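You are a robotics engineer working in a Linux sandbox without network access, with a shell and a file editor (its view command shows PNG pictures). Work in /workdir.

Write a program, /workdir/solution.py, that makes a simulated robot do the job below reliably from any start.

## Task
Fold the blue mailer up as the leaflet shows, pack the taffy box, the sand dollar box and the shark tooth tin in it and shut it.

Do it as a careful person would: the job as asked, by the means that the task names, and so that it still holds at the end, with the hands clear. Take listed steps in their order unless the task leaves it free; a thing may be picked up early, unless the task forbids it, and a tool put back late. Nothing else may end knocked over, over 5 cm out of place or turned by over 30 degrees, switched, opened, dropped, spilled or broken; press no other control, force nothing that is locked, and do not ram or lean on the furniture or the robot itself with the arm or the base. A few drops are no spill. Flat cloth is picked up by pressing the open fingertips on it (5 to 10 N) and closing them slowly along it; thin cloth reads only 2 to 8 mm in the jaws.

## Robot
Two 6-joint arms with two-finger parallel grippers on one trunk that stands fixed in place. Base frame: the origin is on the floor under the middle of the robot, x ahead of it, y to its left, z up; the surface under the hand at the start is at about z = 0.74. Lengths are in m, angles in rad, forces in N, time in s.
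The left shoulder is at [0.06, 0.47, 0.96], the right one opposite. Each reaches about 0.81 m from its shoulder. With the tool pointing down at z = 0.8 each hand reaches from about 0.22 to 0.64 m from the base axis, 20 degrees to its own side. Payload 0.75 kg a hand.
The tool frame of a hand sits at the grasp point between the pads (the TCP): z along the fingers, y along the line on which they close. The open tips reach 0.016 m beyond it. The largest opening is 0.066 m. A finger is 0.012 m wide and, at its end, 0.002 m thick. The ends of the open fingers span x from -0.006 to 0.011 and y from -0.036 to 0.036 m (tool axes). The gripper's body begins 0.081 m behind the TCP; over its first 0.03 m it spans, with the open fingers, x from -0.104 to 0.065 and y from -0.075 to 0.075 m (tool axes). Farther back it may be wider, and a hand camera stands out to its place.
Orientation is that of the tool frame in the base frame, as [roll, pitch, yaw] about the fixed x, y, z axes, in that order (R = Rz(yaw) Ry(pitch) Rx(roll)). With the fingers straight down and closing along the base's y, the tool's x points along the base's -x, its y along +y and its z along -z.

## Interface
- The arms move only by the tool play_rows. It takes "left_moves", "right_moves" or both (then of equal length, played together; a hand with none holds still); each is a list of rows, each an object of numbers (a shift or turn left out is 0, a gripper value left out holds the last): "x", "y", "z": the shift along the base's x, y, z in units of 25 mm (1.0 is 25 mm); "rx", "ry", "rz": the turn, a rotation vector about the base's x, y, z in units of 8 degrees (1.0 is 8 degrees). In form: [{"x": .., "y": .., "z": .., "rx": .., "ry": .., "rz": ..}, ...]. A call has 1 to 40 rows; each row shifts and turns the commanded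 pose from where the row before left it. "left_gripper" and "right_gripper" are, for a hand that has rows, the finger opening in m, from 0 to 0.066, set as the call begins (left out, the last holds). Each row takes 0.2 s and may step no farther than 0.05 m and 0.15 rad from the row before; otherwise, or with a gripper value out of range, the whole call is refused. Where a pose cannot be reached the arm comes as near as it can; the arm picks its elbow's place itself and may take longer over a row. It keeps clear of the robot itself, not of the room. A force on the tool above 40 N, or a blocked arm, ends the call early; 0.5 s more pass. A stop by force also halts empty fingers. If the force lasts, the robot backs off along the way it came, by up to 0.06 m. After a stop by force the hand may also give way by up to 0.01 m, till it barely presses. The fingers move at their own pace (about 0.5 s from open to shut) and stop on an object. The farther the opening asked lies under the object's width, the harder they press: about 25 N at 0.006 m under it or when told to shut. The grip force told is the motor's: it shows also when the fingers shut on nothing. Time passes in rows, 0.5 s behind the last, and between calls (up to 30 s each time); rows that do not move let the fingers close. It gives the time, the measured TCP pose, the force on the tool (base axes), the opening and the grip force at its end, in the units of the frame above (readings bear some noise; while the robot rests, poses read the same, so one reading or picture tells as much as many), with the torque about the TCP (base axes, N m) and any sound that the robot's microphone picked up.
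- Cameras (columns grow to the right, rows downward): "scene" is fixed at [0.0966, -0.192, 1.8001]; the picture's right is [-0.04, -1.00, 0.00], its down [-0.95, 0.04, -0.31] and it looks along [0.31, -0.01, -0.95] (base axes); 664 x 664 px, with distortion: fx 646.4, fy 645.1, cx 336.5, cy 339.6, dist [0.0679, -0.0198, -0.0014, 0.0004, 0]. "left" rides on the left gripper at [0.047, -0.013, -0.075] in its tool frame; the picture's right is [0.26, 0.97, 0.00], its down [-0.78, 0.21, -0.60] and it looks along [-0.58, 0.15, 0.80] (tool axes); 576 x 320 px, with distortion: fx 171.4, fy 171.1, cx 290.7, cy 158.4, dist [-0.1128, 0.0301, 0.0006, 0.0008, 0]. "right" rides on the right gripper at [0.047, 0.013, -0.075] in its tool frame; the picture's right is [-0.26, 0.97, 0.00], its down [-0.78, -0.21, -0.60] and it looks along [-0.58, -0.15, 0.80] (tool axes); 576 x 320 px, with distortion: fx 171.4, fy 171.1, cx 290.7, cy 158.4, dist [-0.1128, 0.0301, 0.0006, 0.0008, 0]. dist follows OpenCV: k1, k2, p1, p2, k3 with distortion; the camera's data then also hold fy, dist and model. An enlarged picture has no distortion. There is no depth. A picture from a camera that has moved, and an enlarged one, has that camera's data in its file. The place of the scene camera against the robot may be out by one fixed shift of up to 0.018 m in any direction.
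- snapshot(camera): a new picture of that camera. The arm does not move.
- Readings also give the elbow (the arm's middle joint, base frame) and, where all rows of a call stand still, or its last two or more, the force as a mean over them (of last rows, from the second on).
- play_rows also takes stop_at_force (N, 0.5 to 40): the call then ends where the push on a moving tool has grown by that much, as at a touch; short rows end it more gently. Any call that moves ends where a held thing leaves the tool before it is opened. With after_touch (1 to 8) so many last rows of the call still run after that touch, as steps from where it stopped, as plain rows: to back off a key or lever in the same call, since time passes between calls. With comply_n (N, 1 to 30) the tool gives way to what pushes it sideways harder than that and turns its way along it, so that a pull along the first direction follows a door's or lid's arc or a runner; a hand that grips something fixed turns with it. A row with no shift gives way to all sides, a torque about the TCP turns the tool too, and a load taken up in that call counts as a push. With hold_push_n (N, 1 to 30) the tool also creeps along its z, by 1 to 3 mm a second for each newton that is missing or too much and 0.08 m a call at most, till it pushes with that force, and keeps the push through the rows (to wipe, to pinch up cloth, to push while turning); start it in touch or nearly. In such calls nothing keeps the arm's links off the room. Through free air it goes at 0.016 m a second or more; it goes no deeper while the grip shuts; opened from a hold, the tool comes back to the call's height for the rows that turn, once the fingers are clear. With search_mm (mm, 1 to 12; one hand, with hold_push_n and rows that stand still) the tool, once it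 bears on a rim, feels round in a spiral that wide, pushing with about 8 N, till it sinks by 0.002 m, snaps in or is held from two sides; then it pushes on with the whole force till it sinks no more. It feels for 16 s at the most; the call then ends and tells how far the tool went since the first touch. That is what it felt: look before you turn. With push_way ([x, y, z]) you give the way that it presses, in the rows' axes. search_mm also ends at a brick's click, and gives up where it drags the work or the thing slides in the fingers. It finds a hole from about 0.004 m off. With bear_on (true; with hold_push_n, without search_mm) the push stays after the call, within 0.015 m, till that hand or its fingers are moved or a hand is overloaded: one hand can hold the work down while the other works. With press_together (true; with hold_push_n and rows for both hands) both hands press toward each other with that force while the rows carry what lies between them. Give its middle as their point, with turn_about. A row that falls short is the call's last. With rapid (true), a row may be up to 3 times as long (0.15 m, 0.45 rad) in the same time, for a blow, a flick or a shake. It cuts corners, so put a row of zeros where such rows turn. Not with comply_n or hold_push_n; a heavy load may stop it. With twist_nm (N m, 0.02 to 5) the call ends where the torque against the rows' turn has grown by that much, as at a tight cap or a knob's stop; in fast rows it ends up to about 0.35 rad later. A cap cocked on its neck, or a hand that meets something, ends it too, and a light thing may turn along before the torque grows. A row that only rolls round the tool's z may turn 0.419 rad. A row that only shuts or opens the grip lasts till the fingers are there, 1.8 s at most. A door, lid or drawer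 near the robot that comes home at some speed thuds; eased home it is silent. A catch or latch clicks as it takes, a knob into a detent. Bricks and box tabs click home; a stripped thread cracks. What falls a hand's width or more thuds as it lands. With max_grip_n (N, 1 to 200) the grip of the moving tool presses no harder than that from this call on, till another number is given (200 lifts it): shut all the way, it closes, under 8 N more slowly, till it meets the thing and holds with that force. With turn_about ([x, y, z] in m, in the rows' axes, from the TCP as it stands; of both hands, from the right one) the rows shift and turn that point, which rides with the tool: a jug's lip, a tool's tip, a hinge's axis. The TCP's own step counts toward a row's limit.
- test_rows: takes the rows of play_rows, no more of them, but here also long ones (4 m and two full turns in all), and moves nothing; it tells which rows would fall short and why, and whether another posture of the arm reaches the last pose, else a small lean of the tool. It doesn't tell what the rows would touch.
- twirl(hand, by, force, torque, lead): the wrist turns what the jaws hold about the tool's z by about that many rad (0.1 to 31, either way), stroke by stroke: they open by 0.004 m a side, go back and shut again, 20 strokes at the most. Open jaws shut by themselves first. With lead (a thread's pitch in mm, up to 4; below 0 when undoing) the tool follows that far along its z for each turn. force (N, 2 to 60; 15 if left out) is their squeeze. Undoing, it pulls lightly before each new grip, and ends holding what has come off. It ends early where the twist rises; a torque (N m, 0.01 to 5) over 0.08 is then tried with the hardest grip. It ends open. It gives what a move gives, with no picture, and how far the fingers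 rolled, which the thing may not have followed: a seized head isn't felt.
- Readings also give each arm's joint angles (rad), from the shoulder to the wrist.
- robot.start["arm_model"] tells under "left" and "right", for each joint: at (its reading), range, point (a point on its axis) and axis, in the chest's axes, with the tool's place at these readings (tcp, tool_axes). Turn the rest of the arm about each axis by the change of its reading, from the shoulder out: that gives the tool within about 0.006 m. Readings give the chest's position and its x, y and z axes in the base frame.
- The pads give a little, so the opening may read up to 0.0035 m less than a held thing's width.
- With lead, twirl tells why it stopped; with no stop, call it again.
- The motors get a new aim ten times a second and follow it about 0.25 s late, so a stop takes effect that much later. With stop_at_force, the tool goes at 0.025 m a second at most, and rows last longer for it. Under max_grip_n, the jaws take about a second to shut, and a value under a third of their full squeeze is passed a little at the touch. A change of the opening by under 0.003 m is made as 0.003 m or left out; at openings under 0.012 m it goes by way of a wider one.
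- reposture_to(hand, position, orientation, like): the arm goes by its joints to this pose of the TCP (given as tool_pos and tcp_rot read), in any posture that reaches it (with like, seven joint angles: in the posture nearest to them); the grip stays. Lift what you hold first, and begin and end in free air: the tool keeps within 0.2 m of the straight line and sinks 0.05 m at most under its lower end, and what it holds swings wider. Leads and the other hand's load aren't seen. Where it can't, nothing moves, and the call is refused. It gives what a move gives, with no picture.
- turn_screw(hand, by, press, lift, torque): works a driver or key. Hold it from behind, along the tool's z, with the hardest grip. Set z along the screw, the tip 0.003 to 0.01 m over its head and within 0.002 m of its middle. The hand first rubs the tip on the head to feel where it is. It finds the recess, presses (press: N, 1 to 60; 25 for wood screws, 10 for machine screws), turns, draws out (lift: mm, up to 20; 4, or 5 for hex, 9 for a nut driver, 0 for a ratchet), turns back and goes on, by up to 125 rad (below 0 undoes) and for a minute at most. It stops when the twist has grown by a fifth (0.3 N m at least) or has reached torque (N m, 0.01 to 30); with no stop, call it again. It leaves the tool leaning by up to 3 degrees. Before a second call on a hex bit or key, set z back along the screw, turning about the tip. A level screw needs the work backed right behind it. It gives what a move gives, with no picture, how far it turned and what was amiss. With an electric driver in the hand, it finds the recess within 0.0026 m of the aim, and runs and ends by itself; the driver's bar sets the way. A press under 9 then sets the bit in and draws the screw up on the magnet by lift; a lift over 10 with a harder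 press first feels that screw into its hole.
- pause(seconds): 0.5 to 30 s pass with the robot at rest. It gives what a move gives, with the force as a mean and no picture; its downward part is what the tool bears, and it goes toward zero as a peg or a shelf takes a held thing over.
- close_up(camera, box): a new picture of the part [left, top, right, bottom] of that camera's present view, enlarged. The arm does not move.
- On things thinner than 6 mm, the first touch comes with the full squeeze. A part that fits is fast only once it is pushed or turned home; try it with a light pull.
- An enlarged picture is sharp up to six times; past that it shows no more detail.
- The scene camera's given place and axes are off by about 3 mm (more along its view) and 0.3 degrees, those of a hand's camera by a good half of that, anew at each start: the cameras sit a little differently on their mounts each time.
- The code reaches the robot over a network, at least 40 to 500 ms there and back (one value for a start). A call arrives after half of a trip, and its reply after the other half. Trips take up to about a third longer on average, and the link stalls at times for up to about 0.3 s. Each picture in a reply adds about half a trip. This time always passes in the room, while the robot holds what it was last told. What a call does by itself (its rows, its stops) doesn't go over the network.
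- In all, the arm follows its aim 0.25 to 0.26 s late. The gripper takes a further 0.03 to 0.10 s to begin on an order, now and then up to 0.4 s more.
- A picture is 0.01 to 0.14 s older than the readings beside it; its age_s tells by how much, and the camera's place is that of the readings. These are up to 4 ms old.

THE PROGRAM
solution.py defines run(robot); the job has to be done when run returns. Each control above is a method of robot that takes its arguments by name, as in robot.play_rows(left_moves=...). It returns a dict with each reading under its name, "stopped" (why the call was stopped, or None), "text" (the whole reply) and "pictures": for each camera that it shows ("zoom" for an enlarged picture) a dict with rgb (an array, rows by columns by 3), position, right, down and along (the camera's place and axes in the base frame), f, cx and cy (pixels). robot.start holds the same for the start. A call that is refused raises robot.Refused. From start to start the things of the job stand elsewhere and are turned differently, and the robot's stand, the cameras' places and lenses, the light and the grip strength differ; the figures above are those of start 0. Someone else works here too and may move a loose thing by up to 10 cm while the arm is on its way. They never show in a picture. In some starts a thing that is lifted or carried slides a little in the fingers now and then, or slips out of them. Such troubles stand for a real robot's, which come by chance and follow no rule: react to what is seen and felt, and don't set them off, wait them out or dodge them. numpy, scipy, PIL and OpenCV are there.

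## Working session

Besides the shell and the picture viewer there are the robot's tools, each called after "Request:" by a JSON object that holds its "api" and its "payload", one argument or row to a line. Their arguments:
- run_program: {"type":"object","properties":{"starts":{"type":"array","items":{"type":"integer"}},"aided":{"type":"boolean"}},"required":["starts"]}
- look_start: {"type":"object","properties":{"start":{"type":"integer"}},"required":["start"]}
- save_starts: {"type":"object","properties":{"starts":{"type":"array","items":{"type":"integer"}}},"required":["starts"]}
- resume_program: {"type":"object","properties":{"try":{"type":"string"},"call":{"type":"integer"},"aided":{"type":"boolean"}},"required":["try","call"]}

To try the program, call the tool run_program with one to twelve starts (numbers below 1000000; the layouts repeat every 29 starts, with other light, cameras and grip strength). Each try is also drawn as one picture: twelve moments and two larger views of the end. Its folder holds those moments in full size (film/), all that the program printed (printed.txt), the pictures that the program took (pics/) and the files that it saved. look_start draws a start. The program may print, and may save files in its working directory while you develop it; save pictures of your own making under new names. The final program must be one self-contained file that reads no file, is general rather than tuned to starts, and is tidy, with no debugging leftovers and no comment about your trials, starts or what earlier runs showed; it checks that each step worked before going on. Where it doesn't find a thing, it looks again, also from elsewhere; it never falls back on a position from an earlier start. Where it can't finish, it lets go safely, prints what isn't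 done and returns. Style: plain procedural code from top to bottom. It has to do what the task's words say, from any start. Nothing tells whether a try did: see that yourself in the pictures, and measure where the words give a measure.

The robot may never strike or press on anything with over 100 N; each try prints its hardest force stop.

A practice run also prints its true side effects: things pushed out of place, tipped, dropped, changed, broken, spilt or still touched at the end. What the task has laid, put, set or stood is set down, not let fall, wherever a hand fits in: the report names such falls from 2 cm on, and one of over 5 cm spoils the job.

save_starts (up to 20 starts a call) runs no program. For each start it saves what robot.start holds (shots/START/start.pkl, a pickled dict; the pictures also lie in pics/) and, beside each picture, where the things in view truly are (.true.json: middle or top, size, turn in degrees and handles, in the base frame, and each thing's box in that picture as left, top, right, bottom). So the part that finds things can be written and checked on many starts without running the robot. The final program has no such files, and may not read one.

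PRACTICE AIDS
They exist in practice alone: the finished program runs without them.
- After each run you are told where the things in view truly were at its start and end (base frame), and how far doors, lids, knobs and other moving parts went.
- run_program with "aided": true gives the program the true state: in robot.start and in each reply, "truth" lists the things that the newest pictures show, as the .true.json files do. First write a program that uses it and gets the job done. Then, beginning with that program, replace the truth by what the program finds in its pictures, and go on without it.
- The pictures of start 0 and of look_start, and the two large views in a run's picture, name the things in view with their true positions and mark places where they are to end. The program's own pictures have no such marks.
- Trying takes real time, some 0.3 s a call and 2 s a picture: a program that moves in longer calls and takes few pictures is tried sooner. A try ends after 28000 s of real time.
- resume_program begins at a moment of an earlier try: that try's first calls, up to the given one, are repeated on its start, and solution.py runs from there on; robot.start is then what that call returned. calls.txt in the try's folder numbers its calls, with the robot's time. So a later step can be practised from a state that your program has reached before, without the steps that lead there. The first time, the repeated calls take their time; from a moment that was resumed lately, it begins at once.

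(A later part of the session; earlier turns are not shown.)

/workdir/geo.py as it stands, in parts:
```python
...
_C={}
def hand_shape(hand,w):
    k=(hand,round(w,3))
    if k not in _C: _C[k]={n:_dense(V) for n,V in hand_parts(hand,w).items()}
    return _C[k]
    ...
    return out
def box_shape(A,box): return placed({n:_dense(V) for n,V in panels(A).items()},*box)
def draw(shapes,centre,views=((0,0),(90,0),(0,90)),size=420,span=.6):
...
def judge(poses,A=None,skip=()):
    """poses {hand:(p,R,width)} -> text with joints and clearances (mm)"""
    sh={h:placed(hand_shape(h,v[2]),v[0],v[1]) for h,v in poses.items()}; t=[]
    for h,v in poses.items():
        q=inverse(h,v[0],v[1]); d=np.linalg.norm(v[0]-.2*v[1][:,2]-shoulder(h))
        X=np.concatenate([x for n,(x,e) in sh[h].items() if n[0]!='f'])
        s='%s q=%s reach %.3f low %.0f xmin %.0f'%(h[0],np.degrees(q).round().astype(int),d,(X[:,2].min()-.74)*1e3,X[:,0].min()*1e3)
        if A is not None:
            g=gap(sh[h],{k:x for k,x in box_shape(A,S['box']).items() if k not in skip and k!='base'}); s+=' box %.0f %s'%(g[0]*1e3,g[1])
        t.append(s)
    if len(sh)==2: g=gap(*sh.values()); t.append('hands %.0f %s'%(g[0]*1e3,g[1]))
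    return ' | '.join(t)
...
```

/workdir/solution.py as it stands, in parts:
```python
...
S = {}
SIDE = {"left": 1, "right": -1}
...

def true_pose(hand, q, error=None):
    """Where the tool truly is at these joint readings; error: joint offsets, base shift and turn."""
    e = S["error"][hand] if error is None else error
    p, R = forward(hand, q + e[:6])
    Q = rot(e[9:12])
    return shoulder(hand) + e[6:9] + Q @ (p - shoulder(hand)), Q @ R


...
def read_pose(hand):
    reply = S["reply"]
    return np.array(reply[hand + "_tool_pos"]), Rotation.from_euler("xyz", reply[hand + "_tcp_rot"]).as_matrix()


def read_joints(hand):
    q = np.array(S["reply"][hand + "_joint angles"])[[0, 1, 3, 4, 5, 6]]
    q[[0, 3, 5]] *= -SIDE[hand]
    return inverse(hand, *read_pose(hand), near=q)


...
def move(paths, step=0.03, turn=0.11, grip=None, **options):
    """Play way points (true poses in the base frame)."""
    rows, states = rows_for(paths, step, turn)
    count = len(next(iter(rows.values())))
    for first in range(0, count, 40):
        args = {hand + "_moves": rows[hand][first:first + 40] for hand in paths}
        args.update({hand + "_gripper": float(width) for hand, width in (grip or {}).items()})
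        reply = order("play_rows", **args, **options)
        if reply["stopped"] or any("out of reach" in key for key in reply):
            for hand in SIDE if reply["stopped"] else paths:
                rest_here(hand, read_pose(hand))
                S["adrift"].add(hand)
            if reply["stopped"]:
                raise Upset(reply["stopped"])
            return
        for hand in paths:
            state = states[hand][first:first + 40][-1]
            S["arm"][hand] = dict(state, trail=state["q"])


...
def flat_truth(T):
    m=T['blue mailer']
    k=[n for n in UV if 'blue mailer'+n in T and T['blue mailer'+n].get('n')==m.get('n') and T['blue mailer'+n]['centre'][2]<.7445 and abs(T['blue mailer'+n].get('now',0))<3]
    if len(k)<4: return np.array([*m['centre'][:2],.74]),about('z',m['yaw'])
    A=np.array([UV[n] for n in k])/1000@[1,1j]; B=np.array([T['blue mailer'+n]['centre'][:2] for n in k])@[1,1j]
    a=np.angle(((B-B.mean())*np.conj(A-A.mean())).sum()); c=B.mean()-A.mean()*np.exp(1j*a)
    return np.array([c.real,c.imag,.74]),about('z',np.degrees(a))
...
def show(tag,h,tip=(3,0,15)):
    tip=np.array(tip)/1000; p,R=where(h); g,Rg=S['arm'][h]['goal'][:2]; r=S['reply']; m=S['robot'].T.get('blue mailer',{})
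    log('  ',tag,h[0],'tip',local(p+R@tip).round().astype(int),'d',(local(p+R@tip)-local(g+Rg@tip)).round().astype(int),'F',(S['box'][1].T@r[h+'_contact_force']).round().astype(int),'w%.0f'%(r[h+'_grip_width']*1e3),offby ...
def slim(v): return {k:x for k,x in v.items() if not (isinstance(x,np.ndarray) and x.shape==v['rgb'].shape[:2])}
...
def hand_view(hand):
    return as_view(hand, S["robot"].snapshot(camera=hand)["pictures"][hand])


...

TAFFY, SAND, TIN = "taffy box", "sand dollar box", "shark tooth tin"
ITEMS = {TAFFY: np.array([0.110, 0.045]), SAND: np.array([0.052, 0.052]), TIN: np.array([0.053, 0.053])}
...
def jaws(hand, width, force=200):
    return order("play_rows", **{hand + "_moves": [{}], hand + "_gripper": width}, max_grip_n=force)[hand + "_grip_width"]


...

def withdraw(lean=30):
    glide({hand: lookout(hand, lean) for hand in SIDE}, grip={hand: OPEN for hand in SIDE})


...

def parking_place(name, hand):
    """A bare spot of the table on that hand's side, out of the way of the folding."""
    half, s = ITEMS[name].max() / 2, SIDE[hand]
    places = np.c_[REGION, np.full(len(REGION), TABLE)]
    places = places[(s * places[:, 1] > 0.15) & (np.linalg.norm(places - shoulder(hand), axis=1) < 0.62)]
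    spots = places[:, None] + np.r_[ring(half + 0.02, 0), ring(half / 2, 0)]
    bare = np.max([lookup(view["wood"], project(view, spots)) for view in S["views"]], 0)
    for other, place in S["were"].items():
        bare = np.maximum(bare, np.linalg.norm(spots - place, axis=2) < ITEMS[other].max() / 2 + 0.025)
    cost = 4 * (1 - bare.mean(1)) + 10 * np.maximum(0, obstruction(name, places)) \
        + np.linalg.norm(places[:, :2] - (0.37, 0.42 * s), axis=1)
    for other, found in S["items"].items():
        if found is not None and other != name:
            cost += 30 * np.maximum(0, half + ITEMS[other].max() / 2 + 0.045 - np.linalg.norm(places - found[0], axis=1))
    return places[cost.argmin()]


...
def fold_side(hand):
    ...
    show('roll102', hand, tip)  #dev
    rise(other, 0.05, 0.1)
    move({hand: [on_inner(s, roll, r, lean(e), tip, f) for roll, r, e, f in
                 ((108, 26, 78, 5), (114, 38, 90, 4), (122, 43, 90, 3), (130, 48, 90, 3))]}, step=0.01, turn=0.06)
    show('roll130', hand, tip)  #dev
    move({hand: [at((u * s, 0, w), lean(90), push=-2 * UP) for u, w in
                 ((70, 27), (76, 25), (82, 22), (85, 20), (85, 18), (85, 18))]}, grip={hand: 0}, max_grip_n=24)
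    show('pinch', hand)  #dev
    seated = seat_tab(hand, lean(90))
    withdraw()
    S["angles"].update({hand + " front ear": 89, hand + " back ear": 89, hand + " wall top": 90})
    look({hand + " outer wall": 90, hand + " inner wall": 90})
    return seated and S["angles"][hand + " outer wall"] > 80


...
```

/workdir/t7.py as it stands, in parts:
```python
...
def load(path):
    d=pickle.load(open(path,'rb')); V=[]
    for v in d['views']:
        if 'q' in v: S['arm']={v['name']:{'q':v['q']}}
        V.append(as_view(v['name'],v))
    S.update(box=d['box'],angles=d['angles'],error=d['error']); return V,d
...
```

```bash
cd /workdir && cp dry.py old/dry_a.py && cat > dry.py <<'EOF'
# dry run of solution.py on an ideal robot: reports joint limits, reach, hand-to-hand gaps.  usage: python3 dry.py layout
import sys,os,pickle,glob,json,traceback,numpy as np
os.makedirs('/tmp/dry',exist_ok=True); src=open('/workdir/solution.py').read(); geo=open('/workdir/geo.py').read(); os.chdir('/tmp/dry'); open('log.txt','w').close()
G={'DRY':1}; exec(src,G); H=dict(G); exec(geo,H); S=G['S']; SIDE=G['SIDE']
from scipy.spatial.transform import Rotation
lay=int(sys.argv[1]); start=pickle.load(open(f'/workdir/shots/{lay}/start.pkl','rb')); T={}
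for f in glob.glob(f'/workdir/shots/{lay}/pics/*.true.json'):
    d=json.load(open(f)); d=d if isinstance(d,list) else d.get('things',d)
    for x in d: T[x['name']]=x
STOP=sys.argv[2] if len(sys.argv)>2 else None
class Fake:
    Refused=RuntimeError
    def __init__(s): s.start=start; s.t=0; s.n=0; s.q=None; s.looks=0
    def init(s):
        s.cmd={h:S['arm'][h]['command'] for h in SIDE}; s.q={h:S['arm'][h]['q'].copy() for h in SIDE}; s.base={k:v for k,v in start.items() if k!='pictures'}; s.w={h:.066 for h in SIDE}
    def reply(s):
        r=dict(s.base,stopped=None,text='heard: click' if any(f.name=='seat_tab' for f in traceback.extract_stack()) else '')
        for h,sg in SIDE.items():
            p,R=G['forward'](h,s.q[h]); q=s.q[h].copy(); q[[0,3,5]]*=-sg
            r[h+'_tool_pos']=p; r[h+'_tcp_rot']=Rotation.from_matrix(R).as_euler('xyz'); r[h+'_joint angles']=np.insert(q,2,0); r[h+'_grip_width']=s.w[h]
        return r
    def check(s,bad,hs,free):
        for h in hs:
            q=s.q[h]; p,R=s.cmd[h]; d=np.linalg.norm(p-.2*R[:,2]-G['shoulder'](h))
            for i in range(6):
                if not [-3.05,-1.81,0.035,-3.05,-1.83,-3.05][i]+.1<q[i]<[3.05,1.22,3.10,3.05,2.19,3.05][i]-.1: bad[h[0]+' q%d'%(i+1)]=int(np.degrees(q[i]))
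            if abs(q[4])<.2: bad[h[0]+' q5~0']=int(np.degrees(q[4]))
            if d>.592: bad[h[0]+' reach']=round(d,3)
            w=p-.2*R[:,2]
            if w[0]<.21 and abs(w[1])<.3: bad[h[0]+' wristx']=round(w[0],3)
        P={h:G['true_pose'](h,s.q[h]+G['lag'](h,s.q[h],np.zeros(6))) for h in SIDE}; sh={h:H['placed'](H['hand_shape'](h,s.w[h]),*P[h]) for h in P}
        if np.linalg.norm(P['left'][0]-P['right'][0])<.3:
            g=H['gap'](*sh.values())
            if g[0]*1e3<bad.get('gap',(8,))[0]: bad['gap']=(int(g[0]*1e3),g[1])
        for h in hs:
            X=np.concatenate([x for n,(x,e) in sh[h].items() if n[0]!='f'])
            if X[:,2].min()<.748: bad[h[0]+' low']=int((X[:,2].min()-.74)*1e3)
            if 'box' in S and (free or S['angles']):
                g=H['gap']({k:v for k,v in sh[h].items() if free or k[0]!='f'},s.shape())
                if g[0]*1e3<bad.get(h[0]+' box',(6 if free else 0,))[0]: bad[h[0]+' box']=(int(g[0]*1e3),g[1])
    def shape(s):
        key=(str(S['angles']),S['box'][0].tobytes(),S['box'][1].tobytes())
        if getattr(s,'key',0)!=key: s.key=key; s.sh=H['box_shape']({G['MINE'][k]:v for k,v in S['angles'].items()},S['box'])
        return s.sh
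    def play_rows(s,**k):
        st=[f for f in traceback.extract_stack() if f.name not in('<module>','play_rows','g','move','<lambda>','insist','<listcomp>')]; free=st[-1].name in('glide','rise')
        hs=[h for h in SIDE if h+'_moves' in k]; bad={}; n=len(k[hs[0]+'_moves']); s.t+=.2*n+.9; s.n+=1
        for h in hs:
            s.w[h]=k.get(h+'_gripper',s.w[h])
            if k.get('max_grip_n')==9: s.w[h]=.048
        for i in range(n):
            for h in hs:
                r=k[h+'_moves'][i]; p,R=s.cmd[h]; s.cmd[h]=p+.025*np.array([r.get(a,0) for a in 'xyz']),G['rot'](np.radians(8)*np.array([r.get('r'+a,0) for a in 'xyz']))@R
                s.q[h]=G['inverse'](h,*s.cmd[h],near=s.q[h])
            if i%2==0 or i==n-1: s.check(bad,hs,free and (i>1 or st[-1].name=='glide'))
        for h in hs: s.q[h]=s.q[h]+G['lag'](h,s.q[h],np.zeros(6))
        if bad: print(s.n,' '.join(f.name+':'+str(f.lineno) for f in st[-3:]),bad)
        return s.reply()
    def reposture_to(s,hand,position,orientation,like):
        if s.q is None: s.init()
        s.cmd[hand]=np.array(position),Rotation.from_euler('xyz',orientation).as_matrix(); s.q[hand]=G['inverse'](hand,*s.cmd[hand]); s.t+=3; return s.reply()
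    def pause(s,seconds): s.t+=seconds+.3; return s.reply()
F=Fake()
def look(expected=None): S['angles'].update(expected or {}); F.t+=3; F.looks+=1; return 0
def find_all():
    G['withdraw'](); m=T['blue mailer']; S['box']=np.array([*m['centre'][:2],.74]),G['about']('z',m['yaw']); S['gauge']=0
    D={'taffy box':(.5,.25),'sand dollar box':(.5,-.3),'shark tooth tin':(.4,-.33)}
    for n in G['ITEMS']: t=T.get(n,{'centre':D[n]}); S['items'][n]=np.array([*t['centre'][:2],.74]),t.get('yaw',0)
    S['were']={n:S['items'][n][0] for n in G['ITEMS']}; S['views']=[dict(S['scene'],wood=np.ones((664,664)))]; return True
ins=G['insist']
def insist(what,*a):
    if STOP and STOP in what: raise SystemExit
    print('--',what,'t=%.0f'%F.t); ins(what,*a)
pp=G['parking_place']
def parking_place(*a): p=pp(*a); print('   park',a,p.round(3)); return p
G.update(look=look,find_all=find_all,look_closely=lambda *a:True,give=lambda *a:np.zeros(6),insist=insist,parking_place=parking_place)
G['run'](F); print('dry: calls',F.n,'looks',F.looks,'time %.0f'%F.t)
EOF
time python3 dry.py 16
```

```text
-- finding the things t=0
-- setting the sand dollar box aside t=12
   park ('sand dollar box', 'right') [ 0.366 -0.432  0.74 ]
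-- setting the taffy box aside t=33
   park ('taffy box', 'left') [0.366 0.456 0.74 ]
-- setting the shark tooth tin aside t=56
   park ('shark tooth tin', 'right') [ 0.462 -0.456  0.74 ]
-- laying the blank out t=76
37 lay_out:1024 slide_blank:1000 order:171 {'r q5~0': 10}
38 lay_out:1024 slide_blank:1002 order:171 {'r q5~0': 9}
39 lay_out:1024 slide_blank:1004 order:171 {'r q5~0': 11}
-- folding the front wall t=113
-- folding the back wall t=171
-- turning the mailer t=248
90 face_robot:1158 carry:1143 order:171 {'r q6': 169}
91 carry:1145 jaws:748 order:171 {'r q6': 169}
-- folding the right ears t=287
102 run:1485 fold_ears:1178 order:171 {'r box': (-1, 'rail/rW')}
-- folding the left ears t=351
121 run:1485 fold_ears:1178 order:171 {'l box': (-8, 'rail/lW')}
-- folding the left side t=415
-- folding the right side t=490
-- creasing the tuck flap t=565
189 hold_floor:1290 hold:727 order:171 {'r box': (-2, 'rail/rT')}
199 crease_tuck:1318 rise:708 order:171 {'r box': (-3, 'rail/rI')}
-- folding the left wing t=622
204 hold_floor:1290 hold:727 order:171 {'r box': (-2, 'rail/rT')}
209 fold_wing:1346 rise:708 order:171 {'r box': (-3, 'rail/rI')}
-- folding the right wing t=660
214 hold_floor:1290 hold:727 order:171 {'l box': (-2, 'rail/lT')}
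219 fold_wing:1346 rise:708 order:171 {'l box': (-3, 'rail/lI')}
-- packing the taffy box t=698
-- packing the sand dollar box t=739
-- packing the shark tooth tin t=779
-- shutting the lid t=818
dry: calls 284 looks 36 time 903
real	0m8.261s
user	0m8.123s
sys	0m0.136s
```

```bash
cd /workdir && sed -i "s/'play_rows','g','move'/'play_rows','g','order','move'/" dry.py && python3 dry.py 16; python3 dry.py 28 "right ears" | tail -12
```

```text
-- finding the things t=0
-- setting the sand dollar box aside t=12
   park ('sand dollar box', 'right') [ 0.366 -0.432  0.74 ]
-- setting the taffy box aside t=33
   park ('taffy box', 'left') [0.366 0.456 0.74 ]
-- setting the shark tooth tin aside t=56
   park ('shark tooth tin', 'right') [ 0.462 -0.456  0.74 ]
-- laying the blank out t=76
37 choose_hands:1470 lay_out:1024 slide_blank:1000 {'r q5~0': 10}
38 choose_hands:1470 lay_out:1024 slide_blank:1002 {'r q5~0': 9}
39 choose_hands:1470 lay_out:1024 slide_blank:1004 {'r q5~0': 11}
-- folding the front wall t=113
-- folding the back wall t=171
-- turning the mailer t=248
90 run:1483 face_robot:1158 carry:1143 {'r q6': 169}
91 face_robot:1158 carry:1145 jaws:748 {'r q6': 169}
-- folding the right ears t=287
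102 run:1485 fold_ears:1178 {'r box': (-1, 'rail/rW')}
-- folding the left ears t=351
121 run:1485 fold_ears:1178 {'l box': (-8, 'rail/lW')}
-- folding the left side t=415
-- folding the right side t=490
-- creasing the tuck flap t=565
189 crease_tuck:1302 hold_floor:1290 hold:727 {'r box': (-2, 'rail/rT')}
199 run:1488 crease_tuck:1318 rise:708 {'r box': (-3, 'rail/rI')}
-- folding the left wing t=622
204 fold_wing:1336 hold_floor:1290 hold:727 {'r box': (-2, 'rail/rT')}
209 run:1490 fold_wing:1346 rise:708 {'r box': (-3, 'rail/rI')}
-- folding the right wing t=660
214 fold_wing:1336 hold_floor:1290 hold:727 {'l box': (-2, 'rail/lT')}
219 run:1490 fold_wing:1346 rise:708 {'l box': (-3, 'rail/lI')}
-- packing the taffy box t=698
-- packing the sand dollar box t=739
-- packing the shark tooth tin t=779
-- shutting the lid t=818
284 shut:1418 withdraw:767 glide:698 {'l box': (2, 'f+/Tuck')}
dry: calls 284 looks 36 time 903
-- setting the sand dollar box aside t=12
   park ('sand dollar box', 'right') [ 0.366 -0.432  0.74 ]
-- setting the taffy box aside t=35
   park ('taffy box', 'left') [0.366 0.456 0.74 ]
-- setting the shark tooth tin aside t=56
   park ('shark tooth tin', 'right') [ 0.462 -0.456  0.74 ]
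-- laying the blank out t=77
-- folding the front wall t=97
-- folding the back wall t=154
-- turning the mailer t=231
85 run:1483 face_robot:1158 carry:1143 {'l q6': -169}
86 face_robot:1158 carry:1145 jaws:748 {'l q6': -169}
```

Request:
{"api": "run_program", "payload": {
  "starts": [219,0,9],
  "aided": true
}}

```text
start 219: the program ran to its end; ended at 1039 s after 627 calls; force stops 0; side effects: none; picture: runs/053_start219/film.png
truly, at the start (base frame, m): blue mailer middle [0.371, -0.011, 0.741], turned -85.0 degrees; taffy box middle [0.487, 0.23, 0.748], turned 107.0 degrees; blue mailer inside top [0.375, -0.011, 0.743], turned -85.0 degrees; sand dollar box middle [0.391, -0.309, 0.748], turned -140.0 degrees; shark tooth tin middle [0.523, -0.211, 0.748], turned 101.0 degrees; blue mailer left wall top middle [0.359, 0.138, 0.741], turned to -0.0 degrees (shut 90.0, open 0.0); blue mailer left outer wall middle [0.362, 0.106, 0.741], turned to -0.0 degrees (shut 90.0, open 0.0); blue mailer left back ear middle [0.441, 0.103, 0.741], turned to 0.0 degrees (shut 90.0, open 0.0); blue mailer left inner wall middle [0.356, 0.17, 0.741], turned to -0.0 degrees (shut 90.0, open 0.0); blue mailer left front ear middle [0.284, 0.089, 0.741], turned to -0.0 degrees (shut 90.0, open 0.0); blue mailer left lid wing middle [0.522, 0.1, 0.741], turned to 0.0 degrees (shut 90.0, open 0.0); blue mailer back wall middle [0.452, -0.004, 0.741], turned to -0.0 degrees (shut 90.0, open 0.0); blue mailer front wall middle [0.292, -0.018, 0.741], turned to 0.0 degrees (shut 90.0, open 0.0); blue mailer lid middle [0.53, 0.002, 0.741], turned to -0.0 degrees (shut 90.0, open 0.0); blue mailer right front ear middle [0.302, -0.125, 0.741],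 turned to -0.0 degrees (shut 90.0, open 0.0); blue mailer right wall top middle [0.384, -0.16, 0.741], turned to -0.0 degrees (shut 90.0, open 0.0)
truly, at the end (base frame, m): blue mailer middle [0.389, 0.002, 0.742], turned -88.0 degrees; blue mailer left wall top middle [0.386, 0.087, 0.8], turned to 89.4 degrees (shut 90.0, open 0.0); blue mailer right wall top middle [0.393, -0.083, 0.799], turned to 95.0 degrees (shut 90.0, open 0.0); blue mailer left outer wall middle [0.386, 0.09, 0.771], turned to 89.5 degrees (shut 90.0, open 0.0); blue mailer right outer wall middle [0.393, -0.087, 0.771], turned to 89.5 degrees (shut 90.0, open 0.0); blue mailer left inner wall middle [0.386, 0.083, 0.771], turned to 89.9 degrees (shut 90.0, open 0.0); blue mailer right lid wing middle [0.393, -0.073, 0.776], turned to 96.8 degrees (shut 90.0, open 0.0); blue mailer lid middle [0.39, 0.002, 0.797], turned to 91.2 degrees (shut 90.0, open 0.0); blue mailer back wall middle [0.44, 0.004, 0.771], turned to 91.2 degrees (shut 90.0, open 0.0); blue mailer tuck flap middle [0.341, 0.0, 0.77], turned to 88.3 degrees (shut 90.0, open 0.0); blue mailer front wall middle [0.338, 0.0, 0.77], turned to 89.2 degrees (shut 90.0, open 0.0); leaflet middle [0.708, -0.421, 0.873], turned -89.0 degrees
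truly, parts that move: blue mailer left wall top turns from 90 (shut) to 0 (open) degrees: -0 at the start, -0 to 98.4 on the way, 89.4 at the end; blue mailer left outer wall turns from 90 (shut) to 0 (open) degrees: -0 at the start, -0 to 90.4 on the way, 89.5 at the end; blue mailer left back ear turns from 90 (shut) to 0 (open) degrees: 0 at the start, -42.3 to 152.2 on the way, 89.5 at the end; blue mailer left inner wall turns from 90 (shut) to 0 (open) degrees: -0 at the start, -0 to 103.8 on the way, 89.9 at the end; blue mailer left front ear turns from 90 (shut) to 0 (open) degrees: -0 at the start, -28.4 to 155.3 on the way, 89.4 at the end; blue mailer left lid wing turns from 90 (shut) to 0 (open) degrees: 0 at the start, -24.4 to 167.3 on the way, 95.5 at the end; blue mailer back wall turns from 90 (shut) to 0 (open) degrees: -0 at the start, -0 to 150.4 on the way, 91.2 at the end; blue mailer front wall turns from 90 (shut) to 0 (open) degrees: 0 at the start, 0 to 147.1 on the way, 89.2 at the end

start 0: the program ran to its end; ended at 1349 s after 744 calls; force stops 0; side effects: none; picture: runs/053_start0/film.png
truly, at the start (base frame, m): blue mailer middle [0.372, -0.078, 0.741], turned -104.0 degrees; taffy box middle [0.661, 0.109, 0.748], turned -152.0 degrees; blue mailer inside top [0.376, -0.079, 0.743], turned -104.0 degrees; sand dollar box middle [0.573, -0.296, 0.748], turned 48.0 degrees; shark tooth tin middle [0.446, -0.342, 0.748], turned -26.0 degrees; blue mailer right back ear middle [0.422, -0.202, 0.741], turned to 0.0 degrees (shut 90.0, open 0.0); blue mailer right lid wing middle [0.503, -0.213, 0.741], turned to 0.0 degrees (shut 90.0, open 0.0); blue mailer right inner wall middle [0.327, -0.253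, 0.741], turned to -0.0 degrees (shut 90.0, open 0.0); blue mailer right wall top middle [0.335, -0.223, 0.741], turned to -0.0 degrees (shut 90.0, open 0.0); blue mailer right outer wall middle [0.343, -0.192, 0.741], turned to -0.0 degrees (shut 90.0, open 0.0); blue mailer left front ear middle [0.323, 0.046, 0.741], turned to -0.0 degrees (shut 90.0, open 0.0); blue mailer front wall middle [0.295, -0.058, 0.741], turned to 0.0 degrees (shut 90.0, open 0.0); blue mailer left outer wall middle [0.402, 0.036, 0.741], turned to -0.0 degrees (shut 90.0, open 0.0); blue mailer left wall top middle [0.41, 0.067, 0.741], turned to -0.0 degrees (shut 90.0, open 0.0); blue mailer left inner wall middle [0.418, 0.098, 0.741], turned to -0.0 degrees (shut 90.0, open 0.0); blue mailer lid middle [0.527, -0.118, 0.741], turned to -0.0 degrees (shut 90.0, open 0.0)
truly, at the end (base frame, m): blue mailer middle [0.397, 0.003, 0.742], turned -91.0 degrees; blue mailer left wall top middle [0.399, 0.088, 0.8], turned to 83.0 degrees (shut 90.0, open 0.0); blue mailer right wall top middle [0.395, -0.082, 0.799], turned to 94.9 degrees (shut 90.0, open 0.0); blue mailer left outer wall middle [0.399, 0.092, 0.771], turned to 89.6 degrees (shut 90.0, open 0.0); blue mailer left inner wall middle [0.399, 0.085, 0.772], turned to 96.2 degrees (shut 90.0, open 0.0); blue mailer left lid wing middle [0.4, 0.078, 0.776], turned to 95.2 degrees (shut 90.0, open 0.0); blue mailer right outer wall middle [0.395, -0.085, 0.771], turned to 89.5 degrees (shut 90.0, open 0.0); blue mailer right inner wall middle [0.395, -0.078, 0.771], turned to 84.3 degrees (shut 90.0, open 0.0); blue mailer right front ear middle [0.366, -0.081, 0.769], turned to 89.4 degrees (shut 90.0, open 0.0); blue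 mailer right lid wing middle [0.396, -0.07, 0.776], turned to 99.6 degrees (shut 90.0, open 0.0); blue mailer lid middle [0.397, 0.003, 0.797], turned to 91.5 degrees (shut 90.0, open 0.0); blue mailer front wall middle [0.345, 0.004, 0.77], turned to 89.3 degrees (shut 90.0, open 0.0); blue mailer tuck flap middle [0.348, 0.004, 0.769], turned to 88.0 degrees (shut 90.0, open 0.0); blue mailer back wall middle [0.448, 0.002, 0.771], turned to 91.1 degrees (shut 90.0, open 0.0); leaflet middle [0.737, -0.461, 0.873], turned -91.0 degrees
truly, parts that move: blue mailer right back ear turns from 90 (shut) to 0 (open) degrees: 0 at the start, -51.8 to 154.4 on the way, 89.5 at the end; blue mailer right lid wing turns from 90 (shut) to 0 (open) degrees: 0 at the start, 0 to 172 on the way, 99.6 at the end; blue mailer right inner wall turns from 90 (shut) to 0 (open) degrees: -0 at the start, -0 to 109.2 on the way, 84.3 at the end; blue mailer right wall top turns from 90 (shut) to 0 (open) degrees: -0 at the start, -0 to 99.7 on the way, 94.9 at the end; blue mailer right outer wall turns from 90 (shut) to 0 (open) degrees: -0 at the start, -0 to 90.4 on the way, 89.5 at the end; blue mailer left front ear turns from 90 (shut) to 0 (open) degrees: -0 at the start, -41.6 to 161.4 on the way, 89.4 at the end; blue mailer front wall turns from 90 (shut) to 0 (open) degrees: 0 at the start, 0 to 150.1 on the way, 89.3 at the end; blue mailer left outer wall turns from 90 (shut) to 0 (open) degrees: -0 at the start, -0 to 90 on the way, 89.6 at the end
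setting the shark tooth tin aside: shark tooth tin is not in the fingers
laying the blank out: the blank doesn't slide

start 9: the program ran to its end; ended at 1409 s after 740 calls; force stops 0; side effects: none; picture: runs/053_start9/film.png
truly, at the start (base frame, m): blue mailer middle [0.362, 0.032, 0.741], turned -91.0 degrees; taffy box middle [0.652, 0.281, 0.748], turned 78.0 degrees; blue mailer inside top [0.366, 0.032, 0.743], turned -91.0 degrees; sand dollar box middle [0.52, -0.211, 0.748], turned -166.0 degrees; shark tooth tin middle [0.434, -0.257, 0.748], turned 108.0 degrees; blue mailer right inner wall middle [0.359, -0.15, 0.741], turned to -0.0 degrees (shut 90.0, open 0.0); blue mailer right wall top middle [0.36, -0.118, 0.741], turned to -0.0 degrees (shut 90.0, open 0.0); blue mailer right outer wall middle [0.36, -0.086, 0.741], turned to -0.0 degrees (shut 90.0, open 0.0); blue mailer right front ear middle [0.281, -0.075, 0.741], turned to -0.0 degrees (shut 90.0, open 0.0); blue mailer right back ear middle [0.439, -0.077, 0.741], turned to 0.0 degrees (shut 90.0, open 0.0); blue mailer left front ear middle [0.284, 0.14, 0.741], turned to -0.0 degrees (shut 90.0, open 0.0); blue mailer front wall middle [0.281, 0.033, 0.741], turned to 0.0 degrees (shut 90.0, open 0.0); blue mailer left outer wall middle [0.363, 0.149, 0.741], turned to -0.0 degrees (shut 90.0, open 0.0); blue mailer left wall top middle [0.364, 0.182, 0.741], turned to -0.0 degrees (shut 90.0, open 0.0); blue mailer right lid wing middle [0.52, -0.068, 0.741], turned to 0.0 degrees (shut 90.0, open 0.0); blue mailer left inner wall middle [0.364, 0.213, 0.741], turned to -0.0 degrees (shut 90.0, open 0.0)
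truly, at the end (base frame, m): blue mailer middle [0.389, -0.005, 0.742], turned -90.0 degrees; blue mailer right wall top middle [0.388, -0.09, 0.799], turned to 95.0 degrees (shut 90.0, open 0.0); blue mailer left wall top middle [0.389, 0.08, 0.799], turned to 92.7 degrees (shut 90.0, open 0.0); blue mailer right outer wall middle [0.388, -0.093, 0.771], turned to 89.5 degrees (shut 90.0, open 0.0); blue mailer left outer wall middle [0.389, 0.084, 0.771], turned to 89.5 degrees (shut 90.0, open 0.0); blue mailer right inner wall middle [0.388, -0.086, 0.771], turned to 84.3 degrees (shut 90.0, open 0.0); blue mailer right lid wing middle [0.389, -0.078, 0.776], turned to 99.4 degrees (shut 90.0, open 0.0); blue mailer right front ear middle [0.359, -0.09, 0.769], turned to 89.4 degrees (shut 90.0, open 0.0); blue mailer left inner wall middle [0.389, 0.077, 0.771], turned to 86.6 degrees (shut 90.0, open 0.0); blue mailer left lid wing middle [0.39, 0.07, 0.776], turned to 96.6 degrees (shut 90.0, open 0.0); blue mailer lid middle [0.389, -0.005, 0.797], turned to 91.4 degrees (shut 90.0, open 0.0); blue mailer back wall middle [0.439, -0.005, 0.771], turned to 91.2 degrees (shut 90.0, open 0.0); blue mailer tuck flap middle [0.34, -0.005, 0.769], turned to 88.1 degrees (shut 90.0, open 0.0); blue mailer front wall middle [0.337, -0.005, 0.77], turned to 89.2 degrees (shut 90.0, open 0.0); leaflet middle [0.722, -0.297, 0.873], turned -101.0 degrees
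truly, parts that move: blue mailer right inner wall turns from 90 (shut) to 0 (open) degrees: -0 at the start, -0 to 109.2 on the way, 84.3 at the end; blue mailer right wall top turns from 90 (shut) to 0 (open) degrees: -0 at the start, -0 to 98.5 on the way, 95 at the end; blue mailer right outer wall turns from 90 (shut) to 0 (open) degrees: -0 at the start, -0 to 89.9 on the way, 89.5 at the end; blue mailer right front ear turns from 90 (shut) to 0 (open) degrees: -0 at the start, -24.7 to 160.1 on the way, 89.4 at the end; blue mailer right back ear turns from 90 (shut) to 0 (open) degrees: 0 at the start, -45.2 to 151.1 on the way, 89.5 at the end; blue mailer left front ear turns from 90 (shut) to 0 (open) degrees: -0 at the start, -24.7 to 163.3 on the way, 89.4 at the end; blue mailer front wall turns from 90 (shut) to 0 (open) degrees: 0 at the start, 0 to 145.2 on the way, 89.2 at the end; blue mailer left outer wall turns from 90 (shut) to 0 (open) degrees: -0 at the start, -0 to 90.2 on the way, 89.5 at the end
setting the taffy box aside: taffy box can't be grasped
laying the blank out: the blank doesn't slide
```

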